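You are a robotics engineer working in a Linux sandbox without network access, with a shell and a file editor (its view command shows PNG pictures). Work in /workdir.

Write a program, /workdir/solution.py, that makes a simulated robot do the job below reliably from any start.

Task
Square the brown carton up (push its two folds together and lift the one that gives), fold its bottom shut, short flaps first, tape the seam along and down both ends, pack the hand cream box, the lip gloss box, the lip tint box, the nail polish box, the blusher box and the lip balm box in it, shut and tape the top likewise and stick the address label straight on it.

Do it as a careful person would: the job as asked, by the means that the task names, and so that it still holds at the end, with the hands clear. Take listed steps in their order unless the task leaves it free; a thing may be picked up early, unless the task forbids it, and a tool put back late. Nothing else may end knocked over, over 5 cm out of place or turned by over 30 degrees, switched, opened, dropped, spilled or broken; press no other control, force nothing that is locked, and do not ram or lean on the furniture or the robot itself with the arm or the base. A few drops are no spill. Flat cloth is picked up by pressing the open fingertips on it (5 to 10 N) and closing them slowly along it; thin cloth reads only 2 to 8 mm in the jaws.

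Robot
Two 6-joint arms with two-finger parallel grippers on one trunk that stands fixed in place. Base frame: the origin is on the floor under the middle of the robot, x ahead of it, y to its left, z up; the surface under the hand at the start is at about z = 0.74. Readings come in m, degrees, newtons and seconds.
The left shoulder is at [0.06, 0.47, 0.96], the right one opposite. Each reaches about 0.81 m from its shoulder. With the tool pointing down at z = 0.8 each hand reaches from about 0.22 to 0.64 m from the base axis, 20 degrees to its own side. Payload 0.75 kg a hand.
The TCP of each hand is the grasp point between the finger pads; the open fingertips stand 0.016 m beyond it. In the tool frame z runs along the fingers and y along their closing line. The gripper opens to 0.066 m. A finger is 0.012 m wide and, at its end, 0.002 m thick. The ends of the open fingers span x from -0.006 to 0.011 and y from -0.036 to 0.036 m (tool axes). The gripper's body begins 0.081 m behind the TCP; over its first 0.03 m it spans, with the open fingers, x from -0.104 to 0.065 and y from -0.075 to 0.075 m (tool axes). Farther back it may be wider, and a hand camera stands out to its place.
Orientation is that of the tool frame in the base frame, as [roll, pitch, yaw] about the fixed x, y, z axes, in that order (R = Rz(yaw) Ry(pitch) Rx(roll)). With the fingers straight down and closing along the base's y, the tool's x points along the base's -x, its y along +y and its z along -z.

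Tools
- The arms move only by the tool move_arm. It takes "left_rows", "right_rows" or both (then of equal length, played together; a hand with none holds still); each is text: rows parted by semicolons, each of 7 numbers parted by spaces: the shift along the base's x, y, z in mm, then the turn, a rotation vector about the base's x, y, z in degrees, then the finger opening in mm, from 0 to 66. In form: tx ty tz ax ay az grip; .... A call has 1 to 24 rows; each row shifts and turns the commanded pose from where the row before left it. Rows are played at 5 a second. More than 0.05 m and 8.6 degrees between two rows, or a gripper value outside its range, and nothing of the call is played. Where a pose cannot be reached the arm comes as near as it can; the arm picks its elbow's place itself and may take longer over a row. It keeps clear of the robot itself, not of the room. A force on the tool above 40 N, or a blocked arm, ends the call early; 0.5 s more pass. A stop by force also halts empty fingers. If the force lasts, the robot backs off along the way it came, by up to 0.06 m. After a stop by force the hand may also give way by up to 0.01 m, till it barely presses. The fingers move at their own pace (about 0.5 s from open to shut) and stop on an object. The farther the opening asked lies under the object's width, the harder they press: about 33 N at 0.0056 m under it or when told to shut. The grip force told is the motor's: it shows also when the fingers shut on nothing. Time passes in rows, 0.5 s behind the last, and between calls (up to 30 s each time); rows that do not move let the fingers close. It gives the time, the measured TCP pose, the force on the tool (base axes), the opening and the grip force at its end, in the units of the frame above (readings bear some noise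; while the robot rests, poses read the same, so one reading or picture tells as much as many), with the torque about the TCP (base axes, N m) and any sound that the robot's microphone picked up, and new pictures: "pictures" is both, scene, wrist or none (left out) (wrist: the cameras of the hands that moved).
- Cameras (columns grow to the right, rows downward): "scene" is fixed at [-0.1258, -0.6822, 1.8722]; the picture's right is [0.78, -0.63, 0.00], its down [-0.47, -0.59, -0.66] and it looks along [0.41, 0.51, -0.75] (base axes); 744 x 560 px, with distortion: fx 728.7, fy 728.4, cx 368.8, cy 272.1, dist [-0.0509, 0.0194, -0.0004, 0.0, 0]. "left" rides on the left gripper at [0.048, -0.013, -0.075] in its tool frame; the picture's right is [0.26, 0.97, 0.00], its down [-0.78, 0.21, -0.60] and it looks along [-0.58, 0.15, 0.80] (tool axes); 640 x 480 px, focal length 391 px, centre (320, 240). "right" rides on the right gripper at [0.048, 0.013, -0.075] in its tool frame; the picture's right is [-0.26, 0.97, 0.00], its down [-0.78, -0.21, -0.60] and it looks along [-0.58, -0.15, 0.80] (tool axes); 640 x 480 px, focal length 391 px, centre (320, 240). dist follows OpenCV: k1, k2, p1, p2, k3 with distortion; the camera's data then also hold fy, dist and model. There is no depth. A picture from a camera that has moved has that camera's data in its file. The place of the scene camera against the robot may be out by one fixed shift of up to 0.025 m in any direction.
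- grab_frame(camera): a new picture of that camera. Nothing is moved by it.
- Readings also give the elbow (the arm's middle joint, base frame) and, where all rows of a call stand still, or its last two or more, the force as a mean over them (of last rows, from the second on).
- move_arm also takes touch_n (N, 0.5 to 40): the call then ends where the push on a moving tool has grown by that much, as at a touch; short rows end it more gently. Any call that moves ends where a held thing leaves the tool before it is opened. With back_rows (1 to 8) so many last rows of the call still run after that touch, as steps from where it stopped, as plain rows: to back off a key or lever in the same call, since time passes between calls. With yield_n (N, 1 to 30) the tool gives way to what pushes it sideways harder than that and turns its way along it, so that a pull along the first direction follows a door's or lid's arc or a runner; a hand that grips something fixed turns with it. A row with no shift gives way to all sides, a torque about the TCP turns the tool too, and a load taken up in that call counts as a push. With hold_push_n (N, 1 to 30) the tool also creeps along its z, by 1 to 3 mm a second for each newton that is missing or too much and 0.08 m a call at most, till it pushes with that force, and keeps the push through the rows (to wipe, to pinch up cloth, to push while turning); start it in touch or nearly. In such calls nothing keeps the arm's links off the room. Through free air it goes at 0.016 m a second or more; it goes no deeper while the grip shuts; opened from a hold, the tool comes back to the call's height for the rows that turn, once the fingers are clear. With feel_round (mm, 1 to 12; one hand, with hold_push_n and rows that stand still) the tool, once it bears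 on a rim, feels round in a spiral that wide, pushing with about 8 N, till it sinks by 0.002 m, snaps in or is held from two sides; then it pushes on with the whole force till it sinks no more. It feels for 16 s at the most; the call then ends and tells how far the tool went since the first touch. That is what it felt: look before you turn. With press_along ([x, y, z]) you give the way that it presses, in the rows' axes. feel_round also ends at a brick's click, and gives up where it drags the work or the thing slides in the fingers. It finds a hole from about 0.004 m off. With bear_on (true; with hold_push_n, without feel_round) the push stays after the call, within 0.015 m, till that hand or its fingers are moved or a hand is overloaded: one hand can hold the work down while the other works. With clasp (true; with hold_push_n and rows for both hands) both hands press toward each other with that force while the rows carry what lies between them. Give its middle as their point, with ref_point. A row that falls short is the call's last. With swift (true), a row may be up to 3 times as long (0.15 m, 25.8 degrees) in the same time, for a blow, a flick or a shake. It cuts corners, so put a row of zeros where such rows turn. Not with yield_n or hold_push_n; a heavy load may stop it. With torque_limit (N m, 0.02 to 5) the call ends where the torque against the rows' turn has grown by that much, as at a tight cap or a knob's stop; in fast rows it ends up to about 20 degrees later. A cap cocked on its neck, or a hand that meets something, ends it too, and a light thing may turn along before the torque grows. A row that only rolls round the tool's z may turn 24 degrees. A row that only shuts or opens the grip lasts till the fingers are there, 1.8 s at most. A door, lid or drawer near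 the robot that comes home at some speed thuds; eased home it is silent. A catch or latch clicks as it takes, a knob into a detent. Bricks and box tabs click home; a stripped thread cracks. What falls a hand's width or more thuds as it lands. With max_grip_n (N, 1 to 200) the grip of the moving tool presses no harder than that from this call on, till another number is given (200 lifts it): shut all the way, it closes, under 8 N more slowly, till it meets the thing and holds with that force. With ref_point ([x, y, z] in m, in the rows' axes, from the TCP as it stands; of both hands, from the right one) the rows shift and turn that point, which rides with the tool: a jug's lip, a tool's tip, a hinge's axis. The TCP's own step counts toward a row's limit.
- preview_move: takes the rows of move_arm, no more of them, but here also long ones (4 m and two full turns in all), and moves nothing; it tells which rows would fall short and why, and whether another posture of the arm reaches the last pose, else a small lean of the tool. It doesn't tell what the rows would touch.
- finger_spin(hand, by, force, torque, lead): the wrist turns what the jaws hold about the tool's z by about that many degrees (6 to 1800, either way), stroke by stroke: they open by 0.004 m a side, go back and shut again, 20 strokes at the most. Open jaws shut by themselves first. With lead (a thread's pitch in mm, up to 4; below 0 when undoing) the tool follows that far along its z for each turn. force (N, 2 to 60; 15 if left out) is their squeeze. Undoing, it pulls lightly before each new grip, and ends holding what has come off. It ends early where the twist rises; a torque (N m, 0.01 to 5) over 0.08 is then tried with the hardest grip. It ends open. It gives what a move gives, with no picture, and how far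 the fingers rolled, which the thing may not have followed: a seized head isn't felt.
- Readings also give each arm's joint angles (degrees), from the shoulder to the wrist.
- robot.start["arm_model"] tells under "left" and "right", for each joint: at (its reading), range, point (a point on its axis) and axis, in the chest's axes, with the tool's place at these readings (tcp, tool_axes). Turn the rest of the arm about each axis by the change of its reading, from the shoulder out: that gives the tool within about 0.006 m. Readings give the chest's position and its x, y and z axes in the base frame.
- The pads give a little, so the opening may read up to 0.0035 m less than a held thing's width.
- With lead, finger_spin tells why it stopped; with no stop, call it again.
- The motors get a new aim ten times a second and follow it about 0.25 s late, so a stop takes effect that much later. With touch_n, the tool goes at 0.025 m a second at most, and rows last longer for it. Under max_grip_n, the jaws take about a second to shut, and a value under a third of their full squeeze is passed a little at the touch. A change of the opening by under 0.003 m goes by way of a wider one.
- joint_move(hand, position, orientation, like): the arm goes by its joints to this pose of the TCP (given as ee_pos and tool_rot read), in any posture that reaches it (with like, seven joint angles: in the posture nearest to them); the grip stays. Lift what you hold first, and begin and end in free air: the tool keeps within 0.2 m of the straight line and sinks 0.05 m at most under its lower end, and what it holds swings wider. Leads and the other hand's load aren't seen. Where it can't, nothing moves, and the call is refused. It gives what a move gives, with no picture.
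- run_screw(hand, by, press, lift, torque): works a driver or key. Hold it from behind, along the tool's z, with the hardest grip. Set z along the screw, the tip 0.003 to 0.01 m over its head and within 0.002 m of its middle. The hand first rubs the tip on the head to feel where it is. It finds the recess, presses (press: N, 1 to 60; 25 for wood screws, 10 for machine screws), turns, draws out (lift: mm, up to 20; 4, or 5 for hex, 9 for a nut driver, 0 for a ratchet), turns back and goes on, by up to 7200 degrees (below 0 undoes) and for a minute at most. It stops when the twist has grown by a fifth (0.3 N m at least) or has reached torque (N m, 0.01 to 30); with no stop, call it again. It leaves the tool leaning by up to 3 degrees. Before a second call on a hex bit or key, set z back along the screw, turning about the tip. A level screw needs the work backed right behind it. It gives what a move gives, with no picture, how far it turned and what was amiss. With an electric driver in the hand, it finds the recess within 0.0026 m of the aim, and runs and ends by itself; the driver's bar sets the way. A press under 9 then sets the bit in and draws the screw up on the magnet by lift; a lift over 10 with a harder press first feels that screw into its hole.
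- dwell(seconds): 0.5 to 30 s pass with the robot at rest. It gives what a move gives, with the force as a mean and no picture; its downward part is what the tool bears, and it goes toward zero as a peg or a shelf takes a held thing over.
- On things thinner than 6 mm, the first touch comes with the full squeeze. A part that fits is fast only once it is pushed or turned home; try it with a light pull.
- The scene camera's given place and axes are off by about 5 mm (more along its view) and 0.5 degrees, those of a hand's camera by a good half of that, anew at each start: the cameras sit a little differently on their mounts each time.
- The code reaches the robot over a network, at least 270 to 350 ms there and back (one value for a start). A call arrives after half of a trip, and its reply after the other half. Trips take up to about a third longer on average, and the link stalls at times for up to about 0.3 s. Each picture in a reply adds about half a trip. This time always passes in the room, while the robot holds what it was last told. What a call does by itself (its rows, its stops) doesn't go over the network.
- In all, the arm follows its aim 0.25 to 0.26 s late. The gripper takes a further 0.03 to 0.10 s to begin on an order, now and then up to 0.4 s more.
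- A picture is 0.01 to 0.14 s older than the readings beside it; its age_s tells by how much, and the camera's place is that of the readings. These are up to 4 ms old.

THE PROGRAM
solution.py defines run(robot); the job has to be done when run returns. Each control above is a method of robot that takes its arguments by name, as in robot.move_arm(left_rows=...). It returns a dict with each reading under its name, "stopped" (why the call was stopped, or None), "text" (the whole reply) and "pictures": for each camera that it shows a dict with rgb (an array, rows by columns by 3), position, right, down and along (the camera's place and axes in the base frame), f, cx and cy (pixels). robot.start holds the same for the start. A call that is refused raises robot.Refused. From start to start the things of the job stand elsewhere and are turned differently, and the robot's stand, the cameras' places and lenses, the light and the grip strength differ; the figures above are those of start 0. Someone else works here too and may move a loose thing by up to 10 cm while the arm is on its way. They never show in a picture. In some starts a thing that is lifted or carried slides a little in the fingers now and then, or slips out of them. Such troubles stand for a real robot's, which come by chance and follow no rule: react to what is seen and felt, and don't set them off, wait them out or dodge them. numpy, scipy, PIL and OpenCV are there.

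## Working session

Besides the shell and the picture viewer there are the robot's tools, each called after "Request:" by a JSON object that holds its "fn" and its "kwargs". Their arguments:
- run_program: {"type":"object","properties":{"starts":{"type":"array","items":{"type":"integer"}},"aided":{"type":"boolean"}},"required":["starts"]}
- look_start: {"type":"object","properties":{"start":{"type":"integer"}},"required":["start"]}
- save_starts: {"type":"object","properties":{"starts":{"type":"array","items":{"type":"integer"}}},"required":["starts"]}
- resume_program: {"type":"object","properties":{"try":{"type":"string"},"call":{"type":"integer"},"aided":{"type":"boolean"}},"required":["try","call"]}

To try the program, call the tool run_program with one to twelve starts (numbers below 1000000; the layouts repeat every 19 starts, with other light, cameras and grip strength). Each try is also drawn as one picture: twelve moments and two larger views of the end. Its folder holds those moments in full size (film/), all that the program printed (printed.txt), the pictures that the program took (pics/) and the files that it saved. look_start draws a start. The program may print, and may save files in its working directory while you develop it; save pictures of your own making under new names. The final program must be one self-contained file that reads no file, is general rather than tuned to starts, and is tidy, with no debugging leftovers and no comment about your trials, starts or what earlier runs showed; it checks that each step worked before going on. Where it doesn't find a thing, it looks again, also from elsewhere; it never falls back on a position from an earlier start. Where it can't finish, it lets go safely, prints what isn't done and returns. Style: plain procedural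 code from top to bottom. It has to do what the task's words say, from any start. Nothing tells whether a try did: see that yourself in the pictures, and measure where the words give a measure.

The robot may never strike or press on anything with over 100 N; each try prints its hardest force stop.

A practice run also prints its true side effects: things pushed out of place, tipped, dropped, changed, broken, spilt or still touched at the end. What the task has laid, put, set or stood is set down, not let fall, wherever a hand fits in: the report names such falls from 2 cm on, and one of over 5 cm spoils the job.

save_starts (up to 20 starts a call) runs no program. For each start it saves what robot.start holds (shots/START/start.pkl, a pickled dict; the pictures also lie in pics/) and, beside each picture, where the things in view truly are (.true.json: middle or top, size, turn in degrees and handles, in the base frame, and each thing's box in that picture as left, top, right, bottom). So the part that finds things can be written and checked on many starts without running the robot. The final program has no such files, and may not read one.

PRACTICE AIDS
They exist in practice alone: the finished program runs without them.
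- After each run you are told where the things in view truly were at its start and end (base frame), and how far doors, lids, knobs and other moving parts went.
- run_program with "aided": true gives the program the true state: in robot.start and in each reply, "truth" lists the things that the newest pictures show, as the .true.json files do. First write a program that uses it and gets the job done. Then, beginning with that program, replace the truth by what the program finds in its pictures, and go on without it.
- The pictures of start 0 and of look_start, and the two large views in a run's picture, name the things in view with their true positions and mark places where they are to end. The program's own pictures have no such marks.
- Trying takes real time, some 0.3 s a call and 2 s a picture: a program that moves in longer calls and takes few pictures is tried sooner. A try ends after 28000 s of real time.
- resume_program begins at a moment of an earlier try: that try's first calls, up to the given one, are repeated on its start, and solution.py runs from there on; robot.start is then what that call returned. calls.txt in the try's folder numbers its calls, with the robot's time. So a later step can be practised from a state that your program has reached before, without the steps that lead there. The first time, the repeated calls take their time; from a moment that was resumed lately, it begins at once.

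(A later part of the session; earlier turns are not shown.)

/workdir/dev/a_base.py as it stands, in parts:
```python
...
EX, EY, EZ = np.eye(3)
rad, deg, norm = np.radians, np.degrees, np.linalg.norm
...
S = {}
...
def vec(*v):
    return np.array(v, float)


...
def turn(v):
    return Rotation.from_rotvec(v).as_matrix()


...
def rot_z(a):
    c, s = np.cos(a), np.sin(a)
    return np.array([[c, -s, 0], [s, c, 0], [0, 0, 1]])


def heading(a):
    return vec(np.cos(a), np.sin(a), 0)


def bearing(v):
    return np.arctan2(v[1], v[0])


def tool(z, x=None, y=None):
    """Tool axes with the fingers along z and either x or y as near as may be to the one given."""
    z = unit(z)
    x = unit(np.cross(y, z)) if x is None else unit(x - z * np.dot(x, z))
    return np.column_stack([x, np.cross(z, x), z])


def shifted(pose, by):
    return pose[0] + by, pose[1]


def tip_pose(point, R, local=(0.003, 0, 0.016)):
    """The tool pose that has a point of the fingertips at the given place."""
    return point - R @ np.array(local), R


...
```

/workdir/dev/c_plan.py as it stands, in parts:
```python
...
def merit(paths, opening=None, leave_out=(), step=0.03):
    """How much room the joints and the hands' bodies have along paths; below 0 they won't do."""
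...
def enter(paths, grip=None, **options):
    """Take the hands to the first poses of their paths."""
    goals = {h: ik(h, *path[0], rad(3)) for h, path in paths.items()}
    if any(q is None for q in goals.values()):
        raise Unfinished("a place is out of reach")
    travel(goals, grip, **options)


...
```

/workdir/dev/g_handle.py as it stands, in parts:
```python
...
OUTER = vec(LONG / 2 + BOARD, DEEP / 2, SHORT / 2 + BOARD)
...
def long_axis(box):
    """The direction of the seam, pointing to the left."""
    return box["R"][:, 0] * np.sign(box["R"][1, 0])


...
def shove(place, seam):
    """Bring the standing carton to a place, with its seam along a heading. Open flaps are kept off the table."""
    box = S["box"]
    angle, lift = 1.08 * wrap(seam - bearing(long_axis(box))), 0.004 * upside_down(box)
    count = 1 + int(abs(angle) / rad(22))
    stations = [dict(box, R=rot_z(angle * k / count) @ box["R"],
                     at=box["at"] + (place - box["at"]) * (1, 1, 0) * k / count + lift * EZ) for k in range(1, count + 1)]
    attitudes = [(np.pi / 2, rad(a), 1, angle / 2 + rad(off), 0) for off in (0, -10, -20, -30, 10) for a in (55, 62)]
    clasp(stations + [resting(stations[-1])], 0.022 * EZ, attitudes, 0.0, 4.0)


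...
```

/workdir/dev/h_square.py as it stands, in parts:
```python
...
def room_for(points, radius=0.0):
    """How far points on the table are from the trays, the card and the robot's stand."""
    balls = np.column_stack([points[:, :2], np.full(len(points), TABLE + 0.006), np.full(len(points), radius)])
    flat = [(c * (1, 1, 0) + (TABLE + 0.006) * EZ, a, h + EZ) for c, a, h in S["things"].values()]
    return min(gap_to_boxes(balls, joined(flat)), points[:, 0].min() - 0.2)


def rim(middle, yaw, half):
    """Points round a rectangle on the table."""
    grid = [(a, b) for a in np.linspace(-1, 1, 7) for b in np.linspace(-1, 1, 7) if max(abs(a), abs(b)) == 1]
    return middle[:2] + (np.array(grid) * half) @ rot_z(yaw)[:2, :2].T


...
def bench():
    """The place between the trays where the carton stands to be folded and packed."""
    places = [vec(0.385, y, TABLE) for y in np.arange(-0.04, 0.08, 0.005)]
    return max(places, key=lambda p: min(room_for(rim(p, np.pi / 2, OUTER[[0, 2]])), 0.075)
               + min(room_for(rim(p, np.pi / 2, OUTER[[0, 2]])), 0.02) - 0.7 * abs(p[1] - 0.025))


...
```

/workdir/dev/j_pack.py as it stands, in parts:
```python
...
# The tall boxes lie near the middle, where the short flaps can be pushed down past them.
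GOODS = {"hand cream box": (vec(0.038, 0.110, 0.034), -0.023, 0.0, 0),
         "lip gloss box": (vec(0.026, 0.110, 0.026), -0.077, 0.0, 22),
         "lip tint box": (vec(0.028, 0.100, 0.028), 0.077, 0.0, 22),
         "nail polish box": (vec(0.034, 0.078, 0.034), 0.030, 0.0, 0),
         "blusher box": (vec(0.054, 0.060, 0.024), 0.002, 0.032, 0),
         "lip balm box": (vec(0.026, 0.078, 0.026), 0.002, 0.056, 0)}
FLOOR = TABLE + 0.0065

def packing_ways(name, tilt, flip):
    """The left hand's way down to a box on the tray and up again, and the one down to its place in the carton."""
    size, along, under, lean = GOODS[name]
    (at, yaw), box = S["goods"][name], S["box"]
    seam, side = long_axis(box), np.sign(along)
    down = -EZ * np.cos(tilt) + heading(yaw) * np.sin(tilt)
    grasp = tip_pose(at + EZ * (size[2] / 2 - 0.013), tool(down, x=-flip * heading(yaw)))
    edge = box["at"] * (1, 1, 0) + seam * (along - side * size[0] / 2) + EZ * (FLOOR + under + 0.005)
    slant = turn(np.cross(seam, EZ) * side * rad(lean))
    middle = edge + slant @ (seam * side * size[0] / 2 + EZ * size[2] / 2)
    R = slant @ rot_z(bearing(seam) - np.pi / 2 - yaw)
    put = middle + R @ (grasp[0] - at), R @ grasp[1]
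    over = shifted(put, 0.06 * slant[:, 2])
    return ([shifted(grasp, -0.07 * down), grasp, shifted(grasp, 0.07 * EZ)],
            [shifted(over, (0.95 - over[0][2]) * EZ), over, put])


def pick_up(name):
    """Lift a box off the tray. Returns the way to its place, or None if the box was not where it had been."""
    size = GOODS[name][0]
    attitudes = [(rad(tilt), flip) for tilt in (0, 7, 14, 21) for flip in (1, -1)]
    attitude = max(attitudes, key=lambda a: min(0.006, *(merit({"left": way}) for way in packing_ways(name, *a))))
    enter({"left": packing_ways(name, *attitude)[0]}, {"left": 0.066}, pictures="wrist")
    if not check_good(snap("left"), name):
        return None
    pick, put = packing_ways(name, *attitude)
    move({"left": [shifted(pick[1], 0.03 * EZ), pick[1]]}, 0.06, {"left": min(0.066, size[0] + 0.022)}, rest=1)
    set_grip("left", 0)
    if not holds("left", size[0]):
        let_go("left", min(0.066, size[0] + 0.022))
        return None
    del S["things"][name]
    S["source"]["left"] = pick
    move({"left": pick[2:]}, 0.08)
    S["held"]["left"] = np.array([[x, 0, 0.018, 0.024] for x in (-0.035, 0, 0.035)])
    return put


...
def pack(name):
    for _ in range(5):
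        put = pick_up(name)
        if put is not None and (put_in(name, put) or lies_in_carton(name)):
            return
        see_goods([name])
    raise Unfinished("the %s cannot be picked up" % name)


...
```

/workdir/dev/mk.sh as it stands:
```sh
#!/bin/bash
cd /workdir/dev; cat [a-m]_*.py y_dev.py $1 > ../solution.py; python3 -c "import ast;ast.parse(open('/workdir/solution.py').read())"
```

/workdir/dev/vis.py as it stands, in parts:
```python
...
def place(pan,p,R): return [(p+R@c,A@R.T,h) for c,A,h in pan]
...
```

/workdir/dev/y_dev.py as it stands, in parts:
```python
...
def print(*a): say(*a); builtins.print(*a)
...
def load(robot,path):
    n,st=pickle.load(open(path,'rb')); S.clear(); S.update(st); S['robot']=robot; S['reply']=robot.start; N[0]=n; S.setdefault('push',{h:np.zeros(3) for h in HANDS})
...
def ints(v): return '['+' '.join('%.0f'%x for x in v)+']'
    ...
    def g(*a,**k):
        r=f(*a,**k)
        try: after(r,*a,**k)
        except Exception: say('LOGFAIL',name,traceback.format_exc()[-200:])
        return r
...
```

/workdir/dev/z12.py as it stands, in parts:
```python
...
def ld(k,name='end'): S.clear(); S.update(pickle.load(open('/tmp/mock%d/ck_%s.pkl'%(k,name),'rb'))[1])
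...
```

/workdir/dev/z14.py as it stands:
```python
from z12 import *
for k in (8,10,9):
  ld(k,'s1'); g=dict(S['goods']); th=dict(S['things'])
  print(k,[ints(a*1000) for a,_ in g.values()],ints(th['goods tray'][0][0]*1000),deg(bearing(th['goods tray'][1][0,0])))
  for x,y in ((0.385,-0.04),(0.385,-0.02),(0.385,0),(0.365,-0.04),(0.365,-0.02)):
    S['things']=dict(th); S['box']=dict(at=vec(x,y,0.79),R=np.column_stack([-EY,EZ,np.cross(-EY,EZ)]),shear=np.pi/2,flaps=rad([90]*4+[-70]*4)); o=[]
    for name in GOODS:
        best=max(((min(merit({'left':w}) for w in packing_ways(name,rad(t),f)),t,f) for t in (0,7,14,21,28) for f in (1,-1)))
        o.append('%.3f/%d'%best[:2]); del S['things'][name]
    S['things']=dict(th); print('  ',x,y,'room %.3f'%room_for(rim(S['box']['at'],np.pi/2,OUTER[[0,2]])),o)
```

```bash
cd /workdir/dev; python3 - <<'E'
s=open('g_handle.py').read()
s=s.replace("for off in (0, -10, -20, -30, 10) for a in (55, 62)]","for off in (0, -10, -20, -30, 10, -40, -50) for a in (55, 62, 70)]")
open('g_handle.py','w').write(s)
E
./mk.sh x40.py; python3 z14.py; cat i_tape.py
```

```text
8 ['[508 230 762]', '[508 305 758]', '[368 155 759]', '[508 155 762]', '[368 230 757]', '[368 305 758]'] [438 230 746] -90.0
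   0.385 -0.04 room 0.052 ['-1.000/28', '0.002/7', '-0.020/28', '0.005/14', '0.008/21', '0.012/28']
   0.385 -0.02 room 0.032 ['-0.007/21', '0.006/7', '-0.017/28', '0.005/0', '0.001/14', '0.017/14']
   0.385 0 room 0.012 ['0.005/14', '0.008/0', '-0.014/14', '-0.003/7', '-0.016/7', '0.020/7']
   0.365 -0.04 room 0.052 ['-0.018/28', '0.006/7', '-0.021/28', '0.013/7', '0.013/21', '0.012/28']
   0.365 -0.02 room 0.032 ['-0.007/21', '0.008/0', '-0.015/21', '0.002/0', '0.002/7', '0.018/14']
10 ['[508 230 762]', '[508 305 758]', '[368 155 759]', '[508 155 762]', '[368 230 757]', '[368 305 758]'] [438 230 746] -90.0
   0.385 -0.04 room 0.052 ['-1.000/28', '0.002/7', '-0.020/28', '0.005/14', '0.008/21', '0.012/28']
   0.385 -0.02 room 0.032 ['-0.007/21', '0.006/7', '-0.017/28', '0.005/0', '0.001/14', '0.017/14']
   0.385 0 room 0.012 ['0.005/14', '0.008/0', '-0.014/14', '-0.003/7', '-0.016/7', '0.020/7']
   0.365 -0.04 room 0.052 ['-0.018/28', '0.006/7', '-0.021/28', '0.013/7', '0.013/21', '0.012/28']
   0.365 -0.02 room 0.032 ['-0.007/21', '0.008/0', '-0.015/21', '0.002/0', '0.002/7', '0.018/14']
9 ['[385 383 762]', '[310 382 758]', '[462 244 759]', '[460 384 762]', '[387 243 757]', '[312 242 758]'] [386 313 746] 1.0
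   0.385 -0.04 room 0.099 ['-1.000/28', '0.002/7', '-0.020/28', '0.005/14', '0.008/21', '0.023/28']
   0.385 -0.02 room 0.079 ['-0.007/21', '0.006/7', '-0.012/28', '0.017/7', '0.013/14', '0.025/28']
   0.385 0 room 0.059 ['0.005/14', '0.008/0', '-0.003/14', '0.020/0', '0.020/7', '0.026/14']
   0.365 -0.04 room 0.092 ['-0.018/28', '0.006/7', '-0.012/28', '0.017/7', '0.013/21', '0.025/28']
   0.365 -0.02 room 0.078 ['-0.007/21', '0.008/0', '-0.012/28', '0.020/0', '0.024/14', '0.026/14']


# ---------------------------------------------------------------- the tape gun

# In the gun's axes: x from the handle to the roller, z from the side plate to the roll.
ROLLER, ROLL, HANDLE = vec(0.1415, -0.0505, 0), vec(0.037, 0.0085, 0), vec(-0.040, -0.017, 0)
ROLLER_RADIUS, HANDLE_WIDTH, GUN_WEIGHT = 0.012, 0.023, 4.5
GUN_BALLS = np.array([[*ROLLER[:2], 0.012, 0.02], [*ROLLER[:2], -0.012, 0.02], [*ROLL, 0.06], [0.105, -0.03, 0, 0.03],
                      [-0.14, -0.017, 0, 0.022], [-0.1, -0.017, 0, 0.022]])


def gun_blocks(at, axes):
    """Boxes round the handle, the roll and the head of the gun as it lies."""
    parts = (((-0.088, -0.017, 0), (0.065, 0.016, 0.016)), (ROLL, (0.054, 0.054, 0.03)), ((0.115, -0.03, 0), (0.04, 0.035, 0.03)))
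    return joined([block(at + axes @ centre, bearing(axes[:, 0]), half) for centre, half in parts])


def gun_hold(pitch):
    """The tool's pose in the gun's axes, when the gun has swung down between the fingertips by an angle."""
    R = tool(vec(np.sin(pitch), 0, -np.cos(pitch)), x=EX)
    return tip_pose(HANDLE - 0.012 * EZ, R, (0.003, 0, TIP - 0.003))


def hold_gun(hold):
    S["hold"] = hold
    S["held"]["right"] = np.column_stack([(GUN_BALLS[:, :3] - hold[0]) @ hold[1], GUN_BALLS[:, 3]])


def gun_way(at, axes):
    """The right hand's way from the gun's handle up to where the gun hangs beside the carton.

    Where the wrist cannot roll far enough, the fingers turn the gun a little as they shut."""
    hold, up = gun_hold(rad(8)), vec(0.38, -0.26, 1.06)
    for slew in rad(np.arange(0, -26, -2.5)):
        R = rot_z(slew) @ axes
        grasp = at + axes @ HANDLE + R @ (hold[0] - HANDLE), R @ hold[1]
        way = [grasp, shifted(grasp, 0.06 * EZ + 0.01 * R[:, 0]), shifted(grasp, 0.15 * EZ + 0.04 * R[:, 0]), (up, grasp[1])]
        if track_through("right", way) is not None:
            return way + [(up, tool(-EZ, x=heading(rad(a)))) for a in (-60, -140)]
    raise Unfinished("the tape gun lies out of reach")


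def take_gun():
    """Lift the gun by its handle; its head swings down until the handle rests on the gripper."""
    for _ in range(4):
        see_gun()
        way = gun_way(*S["gun"])
        enter({"right": [shifted(way[0], 0.09 * EZ)]}, {"right": 0.066}, pictures="wrist")
        score, gun = find_gun([snap("right")], S["gun"])
        if score < 0.3 or norm(gun[0] - S["gun"][0]) > 0.012:
            continue
        move({"right": way[:1]}, 0.06, {"right": 0.05}, rest=1)
        set_grip("right", 0)
        if holds("right", HANDLE_WIDTH):
            del S["things"]["gun"]
            S["source"]["right"], S["push"]["right"] = way, GUN_WEIGHT * EZ
            move({"right": way[1:3]}, 0.06)
            if holds("right", HANDLE_WIDTH):
                hold_gun(gun_hold(rad(42)))
                move({"right": way[3:]}, 0.12)
            if holds("right", HANDLE_WIDTH):
                return
        let_go("right")
    raise Unfinished("the tape gun cannot be picked up")


def put_gun_back():
    """Set the gun's head down first, and lower the handle until it lies on its side."""
    way = S["source"]["right"]
    move({"right": way[:1:-1]}, 0.12, rest=1)
    trim("right")
    move({"right": way[1:2]}, 0.05)
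    relax()
    move({"right": way[:1]}, 0.04, rest=1)
    S["things"]["gun"] = gun_blocks(*S["gun"])
    let_go("right", 0.05, 0.09)


def gun_pose(roller, seam, lean, hold=None):
    """The tool's pose for a place of the roller, with the handle leaning along the way it is drawn."""
    hold = hold or S["hold"]
    x, y = -EZ * np.cos(lean) - seam * np.sin(lean), EZ * np.sin(lean) - seam * np.cos(lean)
    axes = np.column_stack([x, y, np.cross(x, y)])
    return roller + axes @ (hold[0] - ROLLER), axes @ hold[1]


def lid(box):
    """The middle of the shut flaps' upper face, the direction of the seam, and the one across it to the far side."""
    seam = long_axis(box)
    return box["at"] + EZ * (DEEP + BOARD) / 2, seam, np.cross(seam, EZ)


def straddle(box, along, lean):
    """The left hand's way down on both long flaps, one finger on each."""
    top, seam, _ = lid(box)
    R = tool(-EZ * np.cos(lean) - seam * np.sin(lean), x=seam)
    return [tip_pose(top + seam * along + EZ * up, R, (0.008, 0, TIP)) for up in (0.075, 0.03, 0.0)]


def beside_seam(box):
    """The left hand's way down on the far flap alone, leaning away from the gun's way."""
    top, seam, far = lid(box)
    R = tool(-EZ * np.cos(rad(50)) - unit(far + 0.1 * seam) * np.sin(rad(50)), x=0.3 * seam - far)
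    point = top + 0.06 * far + 0.02 * seam
    return [tip_pose(point + by, R, (-0.002, 0, TIP)) for by in (0.035 * EZ + 0.05 * seam + 0.02 * far, 0.02 * EZ, 0)]


def roll(along, up, lean, forward=0.0, down=0.0, speed=0.03, rest=0):
    """Take the roller to a place by the seam, pushing as told. Returns how far it is off, along and up."""
    top, seam, _ = lid(S["box"])
    S["push"]["right"] = forward * seam + (GUN_WEIGHT - down) * EZ
    move({"right": [gun_pose(top + seam * along + EZ * up, seam, rad(lean))]}, speed, rest=rest)
    if width("right") < HANDLE_WIDTH / 2:
        let_go("right")
        raise Unfinished("the tape gun has slipped out of the hand")
    (p, R), (p0, R0) = where("right"), aim("right")
    arm = (ROLLER - S["hold"][0]) @ S["hold"][1]
    miss = p + R @ arm - p0 - R0 @ arm
    return miss @ seam, miss[2]


END = OUTER[0] + ROLLER_RADIUS
# The roller's way: along the seam, height above the lid, lean of the gun.
TAPE_WAY = ((-END - 0.035, -0.02, 0), (-END - 0.02, -0.045, -3), (-END, 0.024, 0), (-0.03, 0.012, 10),
            (0.04, 0.012, 25), (0.09, 0.012, 50), (0.112, 0.012, 56), (END, -0.04, 50), (END + 0.005, -0.072, 48),
            (END, -0.072, 26), (0.15, -0.06, 26), (0.15, 0.04, 25))


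def placed(box, place, seam):
    return dict(box, at=vec(*place[:2], box["at"][2]), R=rot_z(wrap(seam - bearing(long_axis(box)))) @ box["R"])


def taping_room(box):
    """How much room the carton has on the table, and the hands have for taping it."""
    top, seam, far = lid(box)
    ground = np.vstack([rim(top, bearing(seam), OUTER[[0, 2]]), rim(top, bearing(seam), (END + 0.018, 0.03))])
    room = min(room_for(ground), (top + OUTER[0] * seam)[0] - 0.27)
    if room < -0.01:
        return room - 1
    way = [gun_pose(top + seam * along + EZ * up, seam, rad(lean), gun_hold(rad(50))) for along, up, lean in TAPE_WAY]
    return min(room, merit({"right": way}, leave_out=("carton", "gun"), step=0.2),
               *(merit({"left": path}, leave_out=("carton",)) for path in (straddle(box, 0.075, rad(35)), beside_seam(box))))


def taping_place():
    """The place and the heading of the seam at which the gun can be drawn over the carton best."""
    box = dict(S["box"], shear=np.pi / 2)
    places = [(vec(x, y, TABLE), rad(seam)) for x in np.arange(0.34, 0.425, 0.015)
              for y in np.arange(-0.09, 0.08, 0.012) for seam in (135, 142, 150, 158, 166)]
    return max(places, key=lambda p: min(taping_room(placed(box, *p)), 0.015)
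               - 0.005 * abs(p[1] - rad(148)) - 0.02 * norm(p[0][:2] - (0.38, 0)))


def press_to_wall(along, up, lean, side):
    """Press the roller on an end wall; the gun twists in the fingers, and the aim follows it."""
    for force in (3, 8, 8):
        along = side * max(side * (along + roll(along, up, lean, -side * force, rest=2)[0]), END - 0.028)
    return along


def see_hold():
    """Measure how the gun hangs in the fingers, by the left hand's camera."""
    top, seam, _ = lid(S["box"])
    score, hold = find_hold([snap("left")])
    if score < 0.3:
        gun = top - 0.15 * seam + 0.1 * EZ
        score, hold = find_hold(look({"left": (gun + 0.3 * seam + 0.12 * EZ, gun)}))
    if score < 0.2:
        raise Unfinished("the tape gun is not to be seen in the hand")
    hold_gun(hold)


def tape_up_first_wall():
    """Press the tape's end on the wall, roll it up and bring the roller down on the lid. Returns its height there."""
    sag = -roll(-END - 0.02, -0.045, -3, rest=1)[1]
    along = press_to_wall(-END, -0.045 + sag, -3, -1)
    for up in (-0.025, -0.003):
        roll(along, up + sag, -3, 8)
    along = roll(-END, sag, -3, 2, rest=1)[0]
    roll(along - END, 0.024 + sag, 0)
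    roll(along - 0.08, 0.024 + sag, 0)
    up = ROLLER_RADIUS + roll(along - 0.08, ROLLER_RADIUS, 0, 0, 10, rest=1)[1]
    roll(-0.03, up, 10, 0, 10)
    return up


def tape_down_last_wall():
    """Roll the tape round the rim and down the wall, and tip the gun until its blade cuts it."""
    S["heard"] = ""
    roll(END, -0.002, 56, 0, 2)
    along = press_to_wall(END, -0.002, 56, 1)
    roll(along, -0.02, 54, -8)
    sag = min(-roll(along, -0.034, 50, -8)[1], 0.008)
    roll(END + 0.005, -0.036, 50)
    for off, lean in ((0.004, 48), (0.004, 40), (0.004, 33), (0.004, 26), (-0.004, 26), (-0.008, 20)):
        if "snap" not in S["heard"]:
            roll(END + off, sag - 0.072, lean)
    roll(0.15, -0.06, 26, speed=0.06)
    roll(0.15, 0.04, 25, speed=0.08)


def draw_tape():
    """Hold the long flaps shut, and draw the tape up one end wall, along the seam and down the other."""
    box = S["box"]
    top, seam, far = lid(box)
    move({"right": [gun_pose(top - seam * 0.16 - far * 0.12 + 0.02 * EZ, seam, 0.1),
                    gun_pose(top - seam * 0.15 - 0.02 * EZ, seam, 0)]}, 0.12, rest=1)
    trim("right")
    way = straddle(box, 0.075, rad(35))
    enter({"left": way}, {"left": 0.066}, pictures="wrist")
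    see_hold()
    if norm(aim("left")[0] - way[0][0]) > 0.01:
        enter({"left": way})
    for pose, force in zip(way[1:], (5, 14)):
        S["push"]["left"] = -force * EZ
        move({"left": [pose]}, 0.06)
    box["flaps"][upper_flaps(box)[1]] = np.pi / 2
    up = tape_up_first_wall()
    S["push"]["left"], way = np.zeros(3), beside_seam(box)
    move({"left": [shifted(aim("left"), 0.03 * EZ + 0.02 * seam)]}, 0.08)
    move({"left": way[:2]}, 0.08, {"left": 0})
    S["push"]["left"] = -16 * EZ
    move({"left": way[2:]}, 0.04, rest=2)
    for along, _, lean in TAPE_WAY[4:7]:
        roll(along, up, lean, 0, 10)
    tape_down_last_wall()
    S["push"]["left"] = np.zeros(3)
    move({"left": [shifted(aim("left"), 0.06 * EZ - 0.04 * aim("left")[1][:, 2])]})
    park("left")
    move({"right": [gun_pose(top + seam * 0.12 - far * 0.03 + EZ * 0.05, seam, rad(15)),
                    gun_pose(top - seam * 0.05 - far * 0.12 + EZ * 0.05, seam, 0.1)]}, 0.12)


def taped_share(shot, middles, across):
    """The share of some places on one face of the carton at which it is much browner than at its sides."""
    warm = sample(shot["warm"], project(shot["camera"], middles[:, None] + np.outer((-0.055, -0.008, 0.008, 0.055), across)))
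    clear = sample(S["fingers"][shot["name"]], project(shot["camera"], middles), 1.0) == 0
    bare = np.nanmedian(warm[:, [0, 3]]) if np.isfinite(warm[:, [0, 3]]).any() else 0.0
    return np.mean(warm[clear, 1:3].min(1) > bare + 0.12) if clear.any() else 1.0


def tape_shows():
    """Whether the tape is seen along the seam and down both ends."""
    top, seam, far = lid(S["box"])
    shares = []
    for h in HANDS:
        end = SIDE[h] * seam
        shot, = look({h: (top + 0.24 * end + 0.09 * SIDE[h] * far + 0.12 * EZ, top + 0.08 * end - 0.02 * EZ)})
        shares += [taped_share(shot, top + np.outer(np.linspace(0, 0.095, 12), end), far),
                   taped_share(shot, top + OUTER[0] * end - np.outer(np.linspace(0.006, 0.028, 8), EZ), far)]
    return min(shares) > 0.6


def tape_seam():
    """Tape the upper seam, and once more if the first strip falls short."""
    short, long = upper_flaps(S["box"])
    for _ in range(2):
        park("left")
        take_gun()
        draw_tape()
        put_gun_back()
        see_box(long)
        if S["box"]["flaps"][long].min() > rad(75) and tape_shows():
            S["box"]["flaps"][short + long] = np.pi / 2
            return
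        place_for_taping()
    raise Unfinished("the tape does not hold the seam")


def place_for_taping():
    """Shove the carton to where the gun can be drawn over it."""
    goal = taping_place()
    wanted = taping_room(placed(dict(S["box"], shear=np.pi / 2), *goal))
    for attempt in range(4):
        if taping_room(S["box"]) > min(wanted - 0.005 - 0.002 * attempt, 0.006):
            return
        shove(*goal)
        see_box()


def shut_upper_end():
    """Fold the short flaps and then the long ones, each pair again if it springs back too far."""
    short, long = upper_flaps(S["box"])
    for least in (77, 75, 70):
        fold_short_flaps()
        see_box(short + long, (-3, 0, 3) if upside_down(S["box"]) else (0,))
        if S["box"]["flaps"][short].min() > rad(least):
            break
    else:
        raise Unfinished("the short flaps do not stay down")
    place_for_taping()
    for least in (36, 34, 28):
        fold_long_flaps()
        see_box(long)
        if S["box"]["flaps"][long].min() > rad(least):
            break
    else:
        raise Unfinished("the long flaps do not fold")
    if taping_room(S["box"]) < -0.008:
        place_for_taping()


def turn_over():
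    """Turn the carton with the taped bottom onto its side, and then upright."""
    for _ in range(4):
        box, start = S["box"], bench() + 0.03 * EX
        if not upside_down(box):
            break
        if abs(long_axis(box)[0]) > 0.25 or norm((box["at"] - start)[:2]) > 0.03:
            shove(start, rad(90))
            see_box()
        else:
            tumble(bench())
            over = resting(dict(S["box"], R=turn(EY * np.pi / 2) @ S["box"]["R"]))
            see_box(range(4, 8), others=[box, over])
    if upside_down(S["box"]):
        raise Unfinished("the carton does not turn over")
    if not standing(S["box"]):
        stand_on_bench()
```

```bash
cd /workdir/dev; cat l_things.py k_label.py
```

```text
# ---------------------------------------------------------------- finding the goods, the gun and the label

# Hue (degrees), how far it may be off, and the least strength of each colour.
COLOURS = {"hand cream box": (-148, 28, 0.15), "lip gloss box": (25, 13, 0.2), "lip tint box": (2, 11, 0.45),
           "nail polish box": (62, 16, 0.25), "blusher box": (-42, 11, 0.3), "lip balm box": (150, 28, 0.15),
           "gun": (-3, 14, 0.45)}
GOODS_TRAY, TOOL_TRAY, FEEDER = vec(0.115, 0.15, 0.0065), vec(0.14, 0.18, 0.0065), vec(0.06, 0.059, 0.037)
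TRAY_FLOOR, LABEL_HEIGHT = TABLE + 0.005, TABLE + 0.08


def colour_mask(shot, name):
    """The pixels of a thing's colour, after balancing on what is white in the picture."""
    if "hue" not in shot:
        logs = np.log(cv2.GaussianBlur(shot["rgb"].astype(np.float32), (0, 0), 1.3) + 8)
        hue = logs[..., 0] - logs[..., 1] + 1j * (logs[..., 2] - logs[..., 1])
        white = hue[(abs(hue) < 0.13) & (shot["light"] > 4.7) & (shot["rgb"].max(2) < 250)]
        shot["hue"] = hue - (white.mean() if len(white) > 2000 else 0)
    angle, spread, least = COLOURS[name]
    turned = shot["hue"] * np.exp(-1j * rad(angle))
    return ((abs(np.angle(turned)) < rad(spread)) & (turned.real > least) & (shot["light"] > 3.2)).astype(np.uint8)


def blobs(shots, colour, z, area):
    """The middles of patches of a colour in the pictures, taken to lie at a height; those nearest to an area first."""
    found = []
    for shot in shots:
        mask = cv2.morphologyEx(colour_mask(shot, colour), cv2.MORPH_OPEN, np.ones((3, 3)))
        mask = cv2.morphologyEx(mask, cv2.MORPH_CLOSE, np.ones((9, 9)))
        for contour in cv2.findContours(mask, cv2.RETR_EXTERNAL, cv2.CHAIN_APPROX_SIMPLE)[0]:
            hull = on_level(shot["camera"], cv2.convexHull(contour)[:, 0], z)[:, :2].astype(np.float32)
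            m = cv2.moments(hull)
            if 0.2 * area < m["m00"] < 3.5 * area:
                found.append((abs(np.log(m["m00"] / area)), vec(m["m10"], m["m01"]) / m["m00"]))
    middles = []
    for _, middle in sorted(found, key=lambda item: item[0]):
        if middle[0] < 0.75 and all(norm(middle - other) > 0.015 for other in middles):
            middles.append(middle)
    return middles[:3]


def share_of(shots, colour, points):
    """The share of the points that show a colour, in the picture where it is greatest."""
    return max(sample(colour_mask(s, colour).astype(np.float32), project(s["camera"], points), 0.0).mean() for s in shots)


def find_block(shots, half, z, places, reach, yaws=None, colour=None):
    """The best fit (score, x y yaw) of an upright box near some places, if wanted of a colour."""
    def model(x):
        return box_shape(block(vec(x[0], x[1], z), x[2], half), min(0.012, half[0] / 4))

    yaws = rad(np.arange(0, 180, 6)) if yaws is None else yaws
    starts = [vec(*place[:2], yaw) for place in places for yaw in yaws]
    best = (0.0, None)
    for x in scan(shots, model, starts, grid(reach, 0.004), 4, 8):
        score, x = refine(shots, model, x, (0.001, 0.001, 0.01))
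        if colour:
            top = np.column_stack([rim(x, x[2], 0.7 * half[:2]), np.full(24, z + half[2])])
            score *= min(1, 0.3 + share_of(shots, colour, top))
        best = max(best, (score, x), key=lambda item: item[0])
    return best


def find_good(shots, name):
    """The best fit of one of the goods among the patches of its colour, away from the gun's red handle."""
    size = GOODS[name][0]
    places = [p for p in blobs(shots, name, TRAY_FLOOR + 0.8 * size[2], 1.3 * size[0] * size[1])
              if norm(p - (S["gun"][0] + S["gun"][1] @ HANDLE)[:2]) > 0.13]
    return find_block(shots, size / 2, TRAY_FLOOR + size[2] / 2, places, 0.2 * size[1], colour=name)


def ring(centre, radius, count=36):
    a = np.arange(count) * 2 * np.pi / count
    return centre + radius * np.column_stack([np.cos(a), np.sin(a), 0 * a]), np.column_stack([-np.sin(a), np.cos(a), 0 * a])


def line(a, b, count=12):
    return np.linspace(a, b, count), np.tile(unit(np.subtract(b, a)), (count, 1))


def gun_outline(edge_on=False):
    """The gun's edges in its own axes: the roll with its hub, the roller, the tape between them and the handle."""
    face = 0.024 * EZ
    handle = box_shape(block((-0.0885, -0.0185, 0), 0, (0.065, 0.011, 0.0165)), 0.008)
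    lines = [handle[:2], ring(ROLL + face, 0.054), ring(ROLL + face, 0.038), ring(ROLL - face, 0.054),
             ring(ROLLER + face, ROLLER_RADIUS, 12), line(vec(0.086, 0.03, 0) + face, vec(0.131, -0.054, 0) + face)]
    if edge_on:
        lines += [line(p - face, p + face, 8) for p in (ROLL - 0.055 * EX, ROLL + 0.055 * EX, ROLLER + ROLLER_RADIUS * EX)]
    solid = [block(ROLL, rad(a), (0.037, 0.037, 0.023)) for a in (0, 30, 60)]
    return (*joined(lines), joined([handle[2]] + solid))


def moved(shape, at, axes):
    points, along, (centres, box_axes, halves) = shape
    return at + points @ axes.T, along @ axes.T, (at + centres @ axes.T, box_axes @ axes.T, halves)


def find_gun(shots, near=None):
    """The best fit (score, place and axes) of the gun lying on its side, near a guess or with a red patch for its hub."""
    outline, z = gun_outline(), TRAY_FLOOR + 0.029

    def pose(x):
        return vec(x[0], x[1], z) - rot_z(x[2]) @ ROLL, rot_z(x[2])

    def model(x):
        return moved(outline, *pose(x))

    if near is None:
        hubs = blobs(shots, "gun", z + 0.024, 0.0045)
        starts = [vec(*hub, yaw) for hub in hubs for yaw in rad(np.arange(0, 360, 6))]
    else:
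        starts = [vec(*(near[0] + near[1] @ ROLL)[:2], bearing(near[1][:, 0]) + a) for a in rad([-3, 0, 3])]
    if not starts:
        return 0.0, None
    score, x = best_fit(shots, model, scan(shots, model, starts, grid(0.025, 0.005), 4), (0.001, 0.001, 0.01))
    return score, pose(x)


def find_label(shots, near, reach):
    """The best fit (score, middle and heading) of the label on its feeder, round a guess."""
    sheet = box_shape(block((0, 0, 0), 0, (*LABEL / 2, 0.0001)), 0.004)
    feeder = box_shape(block((0.025, 0, -0.0005 - FEEDER[2]), 0, FEEDER))
    outline = (*joined([sheet[:2], feeder[:2]]), feeder[2])

    def model(x):
        return moved(outline, vec(x[0], x[1], LABEL_HEIGHT), rot_z(x[2]))

    starts = [vec(*near[0][:2], near[1] + a) for a in rad(np.arange(-30, 31, 5))]
    score, x = best_fit(shots, model, scan(shots, model, starts, grid(reach, 0.005), 4), (0.001, 0.001, 0.01))
    return score, (vec(x[0], x[1], LABEL_HEIGHT), x[2])


def find_hold(shots):
    """The best fit (score, the tool's pose in the gun's axes) of the gun as it hangs in the right hand."""
    outline, (p, R) = gun_outline(True), where("right")

    def hold(x):
        return shifted(gun_hold(x[0]), vec(x[1], 0, x[2]))

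    def model(x):
        axes = R @ hold(x)[1].T
        return moved(outline, p - axes @ hold(x)[0], axes)

    starts = [vec(pitch, a, b) for pitch in rad(np.arange(8, 64, 2)) for a in (-0.014, -0.007, 0, 0.007) for b in (-0.007, 0, 0.007)]
    starts.sort(key=lambda x: -edge_score(shots, model(x), 5)[0])
    score, x = best_fit(shots, model, starts[:4], (0.004, 0.001, 0.001))
    return score, hold(x)


def view_down(hand, target):
    return look({hand: (target + vec(-0.1, 0.02 * SIDE[hand], 0.32), target)})


def sweep(hand):
    """Places to look at on a hand's side of the table."""
    return [vec(x, y * SIDE[hand], TABLE) for x, y in ((0.47, 0.32), (0.45, 0.48), (0.47, 0.17), (0.32, 0.35), (0.6, 0.33), (0.33, 0.1))]


def see_gun():
    """Look for the gun where it lay, and then all over its side of the table."""
    for target in ([S["gun"][0]] if "gun" in S else []) + sweep("right"):
        shots = view_down("right", target)
        score, gun = find_gun(shots)
        if score > 0.45:
            S["gun"], S["things"]["gun"] = gun, gun_blocks(*gun)
            return shots
    raise Unfinished("the tape gun is not to be seen")


def see_label():
    """Look for the label where it was, or beside the gun."""
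    at, axes = S["gun"]
    near = S.get("label", (at - 0.14 * axes[:, 1], bearing(axes[:, 0])))
    for shift in ((0, 0), (0, -0.08), (-0.08, 0.04), (0.08, 0.04)):
        shots = view_down("right", near[0] + (*shift, 0))
        score, label = find_label(shots, near, 0.13)
        if score > 0.45:
            middle, yaw = S["label"] = label
            S["things"]["feeder"] = block(middle + 0.009 * heading(yaw) - 0.037 * EZ, yaw, (0.075, 0.06, 0.038))
            return shots
    raise Unfinished("the label is not to be seen")


def label_on_feeder():
    """Whether the left camera, from across the table, still shows something white on the feeder."""
    middle, yaw = S["label"]
    shot, = look({"left": (vec(0.3, 0.05, 1.15), middle)})
    points = np.column_stack([rim(middle + 0.02 * heading(yaw), yaw, (0.025, 0.025)), np.full(24, middle[2])])
    return np.mean(sample(shot["light"], project(shot["camera"], points), 0.0) > 4.4) > 0.5


def note_good(name, x):
    """Keep a good's place, with its length pointing away from the left shoulder."""
    size, yaw = GOODS[name][0], x[2] + np.pi / 2
    at = vec(x[0], x[1], TRAY_FLOOR + size[2] / 2)
    before = S["goods"][name][1] if name in S["goods"] and abs(np.cos(yaw - S["goods"][name][1])) > 0.97 else -0.5
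    S["goods"][name] = at, yaw + np.pi * (np.cos(yaw - before) < 0)
    S["things"][name] = block(at, x[2], size / 2)


def check_good(shot, name):
    """Measure a good's place anew from just above it. False if it is no longer there."""
    (at, yaw), size = S["goods"][name], GOODS[name][0]
    score, x = find_block([shot], size / 2, at[2], [at], 0.014, yaw - np.pi / 2 + rad([-8, -4, 0, 4, 8]), name)
    if score > 0.3 and norm(x[:2] - at[:2]) < 0.018:
        note_good(name, x)
        return True
    return False


def see_goods(names):
    """Look for some of the goods; each next view is of where those that were found lie, or else of a new place."""
    known = [S["goods"][name][0] for name in names if name in S["goods"]]
    targets, shots, best = known[:1] + sweep("left"), [], {name: (0.0, None) for name in names}
    for k in range(len(targets) + 1):
        found = [x for score, x in best.values() if score > 0.4]
        if len(found) == len(names) and (known or k > 1):
            break
        shots += view_down("left", vec(*np.mean(found, 0)[:2], TABLE) if k == 1 and found else targets[max(k - 1, 0)])
        best = {name: max(best[name], find_good(shots[-1:], name), key=lambda fit: fit[0]) for name in names}
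    for name, (score, x) in best.items():
        if score < 0.28:
            raise Unfinished("the %s is not to be seen" % name)
        note_good(name, x)
    return shots


def lies_in_carton(name):
    """Whether a patch of a good's colour is seen inside the carton."""
    at = S["box"]["at"]
    shots = look({"left": (at + vec(-0.03, 0.05, 0.27), at)})
    return any(norm(p - at[:2]) < 0.09 for p in blobs(shots, name, FLOOR + 0.04, 0.0015))


def see_things():
    """Find the gun, the label, the goods and the trays that they lie on."""
    shots = see_gun() + see_label()
    at, axes = S["gun"]
    _, x = find_block(shots, TOOL_TRAY, TABLE + TOOL_TRAY[2], [at - 0.07 * axes[:, 1]], 0.1,
                      bearing(axes[:, 1]) + rad(np.arange(-20, 21, 5)))
    S["things"]["tool tray"] = block((x[0], x[1], TABLE + TOOL_TRAY[2]), x[2], TOOL_TRAY)
    park("right")
    shots = see_goods(list(GOODS))
    _, x = find_block(shots[:3], GOODS_TRAY, TABLE + GOODS_TRAY[2], [np.median([at for at, _ in S["goods"].values()], 0)], 0.06)
    S["things"]["goods tray"] = block((x[0], x[1], TABLE + GOODS_TRAY[2]), x[2], GOODS_TRAY)


# ---------------------------------------------------------------- the label

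LABEL = vec(0.114, 0.076)
LABEL_PINCH, LABEL_ASIDE = 0.038, 0.015


def label_pinch(point, along, pitch, skew):
    """The right hand's pose with the label's near end between its fingertips; the label runs along and down."""
    ahead, up = along * np.cos(rad(pitch)) - EZ * np.sin(rad(pitch)), along * np.sin(rad(pitch)) + EZ * np.cos(rad(pitch))
    return tip_pose(point, tool(ahead * np.cos(skew) + np.cross(EZ, along) * np.sin(skew), y=up))


def label_ways(skew):
    """The right hand's way to the label and off the feeder, and the one down to the carton and off it."""
    middle, along = S["label"][0], heading(S["label"][1])
    grasp = label_pinch(middle - LABEL_PINCH * along, along, 40, skew)
    top, seam, far = lid(S["box"])
    take = [shifted(grasp, up * EZ - back * along) for back, up in ((0.03, 0.03), (0.03, 0), (0, 0), (0.02, 0.02), (0.03, 0.12))]
    lay = [label_pinch(top - LABEL_ASIDE * far - back * seam + up * EZ, seam, 25, skew)
           for back, up in ((0.019, 0.13), (0.019, 0.06), (0.029, 0.035), (0.036, 0.012), (0.076, 0.02), (0.126, 0.052))]
    return take, lay


def take_label(take):
    """Pinch the end of the label that juts out of the feeder and peel it off."""
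    enter({"right": take}, {"right": 0.03})
    move({"right": take[1:2]}, 0.05, rest=1)
    trim("right")
    move({"right": take[2:3]}, 0.04, rest=1)
    set_grip("right", 0)
    move({"right": take[3:]}, 0.04)
    along = heading(S["label"][1])
    hang = along * np.cos(0.9) - EZ * np.sin(0.9)
    S["held"]["right"] = np.array([[*((hang * d + np.cross(EZ, along) * w) @ take[2][1] + TIP * EZ), 0.022]
                                   for d in (0.02, 0.075) for w in (-0.02, 0.02)])


def label_in_hand(shot):
    """Whether a picture shows white paper hanging from the right hand's fingertips."""
    (p, R), (_, seam, far) = aim("right"), lid(S["box"])
    points = np.array([p + TIP * R[:, 2] + d * (seam * np.cos(0.7) - EZ * np.sin(0.7)) + w * far
                       for d in np.linspace(0.02, 0.07, 8) for w in (-0.015, 0, 0.015, 0.025)])
    pixels = project(shot["camera"], points)
    white = (abs(sample(shot["warm"], pixels, 1.0)) < 0.22) & (sample(shot["light"], pixels, 0.0) > 4.4)
    return white.mean() > 0.3


def fetch_label():
    """Bring the label over the carton, with the left hand ready beside it. Returns the right hand's way down."""
    _, seam, far = lid(S["box"])
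    for _ in range(3):
        park("left")
        see_label()
        skew = max(rad([-40, -47, -54, -60, -32, -24]),
                   key=lambda a: min(0.015, *(merit({"right": way}, leave_out=("carton",)) for way in label_ways(a))))
        take, lay = label_ways(skew)
        take_label(take)
        enter({"right": lay})
        ready = shifted(straddle(S["box"], 0.09, rad(35))[0], -LABEL_ASIDE * far)
        enter({"left": [ready]}, {"left": 0.066}, pictures="wrist")
        if label_in_hand(snap("left")):
            return lay
        park("left")
        if not label_on_feeder():
            enter({"left": [ready]})
            return lay
        let_go("right")
    raise Unfinished("the label does not come off the feeder")


def stick_label():
    """Lay the label along the seam, far end first, and press it down from that end on."""
    top, seam, far = lid(S["box"])
    lay = fetch_label()
    press = [shifted(pose, -LABEL_ASIDE * far) for pose in straddle(S["box"], 0.04, rad(35))]
    move({"right": lay[1:4]}, 0.03, rest=1)
    move({"left": press[:2]}, 0.06, {"left": 0.05})
    S["push"]["left"] = -8 * EZ
    move({"left": press[2:]}, 0.04, rest=2)
    set_grip("right", 0.012)
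    S["held"]["right"] = np.zeros((0, 4))
    move({"right": lay[4:]}, 0.03, rest=1)
    for along in (-0.028, -0.056, -0.085):
        relax()
        move({"left": [shifted(press[2], 0.015 * EZ + (along + 0.01) * seam)]}, 0.06)
        S["push"]["left"] = -8 * EZ
        move({"left": [shifted(press[2], along * seam)]}, 0.04, rest=2)
    relax()
    move({"left": press[:1]}, 0.06)
    score, x = find_block(both_views(top), vec(*LABEL / 2, 0.0001), top[2] + 0.001, [top - LABEL_ASIDE * far], 0.03,
                          bearing(seam) + rad(np.arange(-20, 21, 4)))
    if score < 0.25 or abs(wrap(x[2] - bearing(seam))) > rad(10):
        raise Unfinished("the label does not lie straight on the carton")
```

```bash
cd /workdir/dev; python3 - <<'E'
s=open('j_pack.py').read()
a=s.index('def packing_ways'); b=s.index('    if not check_good')
s=s[:a]+'''def place_in_carton(name):
    """Where a box is let go in the carton: its middle, the heading of its length, and its slant."""
    size, along, under, lean = GOODS[name]
    seam, side = long_axis(S["box"]), -1 if along < 0.01 else 1
    edge = S["box"]["at"] * (1, 1, 0) + seam * (along + side * size[0] / 2) + EZ * (FLOOR + under + 0.005)
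    slant = turn(np.cross(seam, EZ) * side * rad(lean))
    edge = edge - seam * side * size[0]
    return edge + slant @ (seam * side * size[0] / 2 + EZ * size[2] / 2), bearing(seam) - np.pi / 2, slant


def carrying_ways(name, place, tilt, flip):
    """The left hand's way down to a box and up again, and the one down to its new place."""
    (at, yaw), (middle, new_yaw, slant) = S["goods"][name], place
    down = -EZ * np.cos(tilt) + heading(yaw) * np.sin(tilt)
    grasp = tip_pose(at + EZ * (GOODS[name][0][2] / 2 - 0.013), tool(down, x=-flip * heading(yaw)))
    R = slant @ rot_z(new_yaw - yaw)
    put = middle + R @ (grasp[0] - at), R @ grasp[1]
    over = shifted(put, 0.06 * slant[:, 2])
    top = over[0] + (0.93 - over[0][2]) * EZ + 0.02 * EY, turn(-0.2 * EX) @ over[1]
    return [shifted(grasp, -0.07 * down), grasp, shifted(grasp, 0.07 * EZ)], [top, over, put]


def best_attitude(name, place):
    """The hand's attitude that leaves the most room for taking a box to a place, and that room."""
    rooms = {(rad(tilt), flip): min(0.006, *(merit({"left": way}) for way in carrying_ways(name, place, rad(tilt), flip)))
             for tilt in (0, 7, 14, 21, 28) for flip in (1, -1)}
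    return max(rooms.items(), key=lambda item: item[1])


def pick_up(name, place):
    """Lift a box. Returns the way to its new place, or None if the box was not where it had been."""
    size, (attitude, _) = GOODS[name][0], best_attitude(name, place)
    enter({"left": carrying_ways(name, place, *attitude)[0]}, {"left": 0.066}, pictures="wrist")
'''+s[b:]
s=s.replace("pick, put = packing_ways(name, *attitude)","pick, put = carrying_ways(name, place, *attitude)")
s=s.replace('''    edge = S["box"]["at"] * (1, 1, 0) + seam * (along + side * size[0] / 2) + EZ * (FLOOR + under + 0.005)
    slant = turn(np.cross(seam, EZ) * side * rad(lean))
    edge = edge - seam * side * size[0]
''','''    edge = S["box"]["at"] * (1, 1, 0) + seam * (along - side * size[0] / 2) + EZ * (FLOOR + under + 0.005)
    slant = turn(np.cross(seam, EZ) * side * rad(lean))
''')
s=s.replace('-0.023, 0.0, 0)','-0.023, 0.0, 8)').replace("put = pick_up(name)","put = pick_up(name, place_in_carton(name))")
open('j_pack.py','w').write(s)
E
cat > z14.py <<'E'
from z12 import *
for k in (8,9,2,6):
  ld(k,'s1'); g=dict(S['goods']); th=dict(S['things'])
  print(k,[ints(a*1000) for a,_ in g.values()],ints(th['goods tray'][0][0]*1000),deg(bearing(th['goods tray'][1][0,0])),bench())
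  for x,y in ((0.385,-0.04),(0.385,-0.02),(0.385,0),(0.365,-0.04),(0.365,-0.02),(0.385,0.025)):
    S['things']=dict(th); S['box']=dict(at=vec(x,y,0.79),R=np.column_stack([-EY,EZ,np.cross(-EY,EZ)]),shear=np.pi/2,flaps=rad([90]*4+[-70]*4)); o=[]
    for name in GOODS:
        W={(t,f):carrying_ways(name,place_in_carton(name),rad(t),f) for t in (0,7,14,21,28) for f in (1,-1)}
        b0=max(merit({'left':w[0]}) for w in W.values()); b1=max((merit({'left':w[1]}),k[0]) for k,w in W.items()); b=max(min(merit({'left':x}) for x in w) for w in W.values())
        o.append('%d %d/%d =%d'%(b0*1000,b1[0]*1000,b1[1],b*1000)); del S['things'][name]
    S['things']=dict(th); print('  ',x,y,'room %.3f'%room_for(rim(S['box']['at'],np.pi/2,OUTER[[0,2]])),o)
E
./mk.sh x40.py; python3 z14.py
```

```text
8 ['[508 230 762]', '[508 305 758]', '[368 155 759]', '[508 155 762]', '[368 230 757]', '[368 305 758]'] [438 230 746] -90.0 [ 0.385 -0.04   0.74 ]
   0.385 -0.04 room 0.052 ['41 6/14 =6', '48 1/7 =1', '-12 -11/28 =-18', '14 14/7 =8', '21 13/21 =13', '47 22/28 =13']
   0.385 -0.02 room 0.032 ['34 14/7 =14', '48 6/7 =6', '-10 -2/14 =-13', '4 17/0 =4', '1 19/14 =1', '47 27/21 =18']
   0.385 0 room 0.012 ['34 17/7 =17', '48 7/0 =7', '-8 8/7 =-9', '-3 20/0 =-3', '-14 25/14 =-15', '47 34/21 =26']
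   0.365 -0.04 room 0.052 ['46 10/7 =10', '48 6/7 =6', '-12 -11/28 =-18', '20 16/7 =14', '21 16/14 =16', '47 24/28 =18']
   0.365 -0.02 room 0.032 ['41 17/7 =17', '48 7/0 =7', '-10 1/7 =-11', '2 20/0 =2', '1 24/14 =1', '47 31/21 =23']
   0.385 0.025 room -0.013 ['21 21/0 =21', '48 7/0 =7', '-9 9/0 =-9', '0 20/0 =0', '-12 30/7 =-12', '31 38/14 =31']
9 ['[385 383 762]', '[310 382 758]', '[462 244 759]', '[460 384 762]', '[387 243 757]', '[312 242 758]'] [386 313 746] 1.0 [ 0.385 -0.015  0.74 ]
   0.385 -0.04 room 0.099 ['54 6/14 =6', '35 1/7 =1', '51 -11/28 =-11', '61 14/7 =14', '48 13/21 =13', '43 22/28 =22']
   0.385 -0.02 room 0.079 ['54 14/7 =14', '35 6/7 =6', '51 -2/14 =-2', '61 17/0 =17', '42 19/14 =19', '33 27/21 =24']
   0.385 0 room 0.059 ['54 17/7 =17', '35 7/0 =7', '39 8/7 =8', '61 20/0 =20', '39 25/14 =22', '28 34/21 =25']
   0.365 -0.04 room 0.092 ['54 10/7 =10', '35 6/7 =6', '51 -11/28 =-11', '61 16/7 =16', '48 16/14 =16', '43 24/28 =24']
   0.365 -0.02 room 0.078 ['54 17/7 =17', '35 7/0 =7', '51 1/7 =1', '61 20/0 =20', '42 24/14 =24', '33 31/21 =26']
   0.385 0.025 room 0.034 ['54 21/0 =21', '35 7/0 =7', '35 9/0 =8', '61 20/0 =20', '39 30/7 =15', '28 38/14 =24']
2 ['[518 300 762]', '[516 375 758]', '[380 221 759]', '[520 225 762]', '[378 296 757]', '[376 371 758]'] [448 298 746] -88.0 [ 0.385 -0.     0.74 ]
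   0.385 -0.04 room 0.112 ['46 6/14 =6', '51 1/7 =1', '13 -11/28 =-11', '39 14/7 =14', '49 13/21 =12', '43 22/28 =10']
   0.385 -0.02 room 0.095 ['46 14/7 =14', '51 6/7 =6', '-4 -2/14 =-6', '37 17/0 =17', '49 19/14 =19', '43 27/21 =17']
   0.385 0 room 0.075 ['46 17/7 =17', '51 7/0 =7', '-11 8/7 =-11', '36 20/0 =20', '46 25/14 =23', '43 34/21 =25']
   0.365 -0.04 room 0.092 ['46 10/7 =10', '51 6/7 =6', '13 -11/28 =-11', '43 16/7 =16', '49 16/14 =16', '43 24/28 =11']
   0.365 -0.02 room 0.092 ['46 17/7 =17', '51 7/0 =7', '-4 1/7 =-5', '42 20/0 =20', '49 24/14 =21', '43 31/21 =22']
   0.385 0.025 room 0.050 ['46 21/0 =21', '51 7/0 =7', '-12 9/0 =-12', '20 20/0 =20', '22 30/7 =22', '43 38/14 =28']
6 ['[533 430 762]', '[531 505 758]', '[394 352 759]', '[534 355 762]', '[393 427 757]', '[391 502 758]'] [463 428 746] -89.0 [0.385 0.065 0.74 ]
   0.385 -0.04 room -0.027 ['42 6/14 =6', '49 1/7 =1', '48 -11/28 =-11', '43 14/7 =14', '43 13/21 =8', '43 22/28 =8']
   0.385 -0.02 room -0.008 ['42 14/7 =14', '49 6/7 =6', '48 -2/14 =-2', '43 17/0 =16', '43 19/14 =14', '43 27/21 =13']
   0.385 0 room 0.012 ['42 17/7 =17', '49 7/0 =7', '48 8/7 =8', '43 20/0 =20', '43 25/14 =22', '43 34/21 =25']
   0.365 -0.04 room -0.024 ['42 10/7 =10', '49 6/7 =6', '48 -11/28 =-11', '43 16/7 =16', '43 16/14 =9', '43 24/28 =8']
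   0.365 -0.02 room -0.004 ['42 17/7 =17', '49 7/0 =7', '48 1/7 =1', '43 20/0 =20', '43 24/14 =19', '43 31/21 =22']
   0.385 0.025 room 0.037 ['42 21/0 =21', '49 7/0 =7', '48 9/0 =9', '43 20/0 =20', '43 30/7 =26', '43 38/14 =28']
```

```bash
cd /workdir/dev; python3 - <<'E'
import json
T=json.load(open('all_things.json'))
for k in sorted(T,key=int):
    o=[]
    for t in (T[k] if isinstance(T[k],list) else T[k].values()):
        n=t.get('name')
        if any(w in n for w in ('box','carton','gun','label','tape')) and 'tray' not in n: continue
        p=t.get('middle') or t.get('top') or t.get('center')
        o.append('%s %s %s'%(n[:14],[round(v*1000) for v in p[:2]],[round(v*1000) for v in t.get('size',[])]))
    print(k,'; '.join(o))
E
```

```text
0 Traceback (most recent call last):
  File "<stdin>", line 9, in <module>
TypeError: 'NoneType' object is not subscriptable
```

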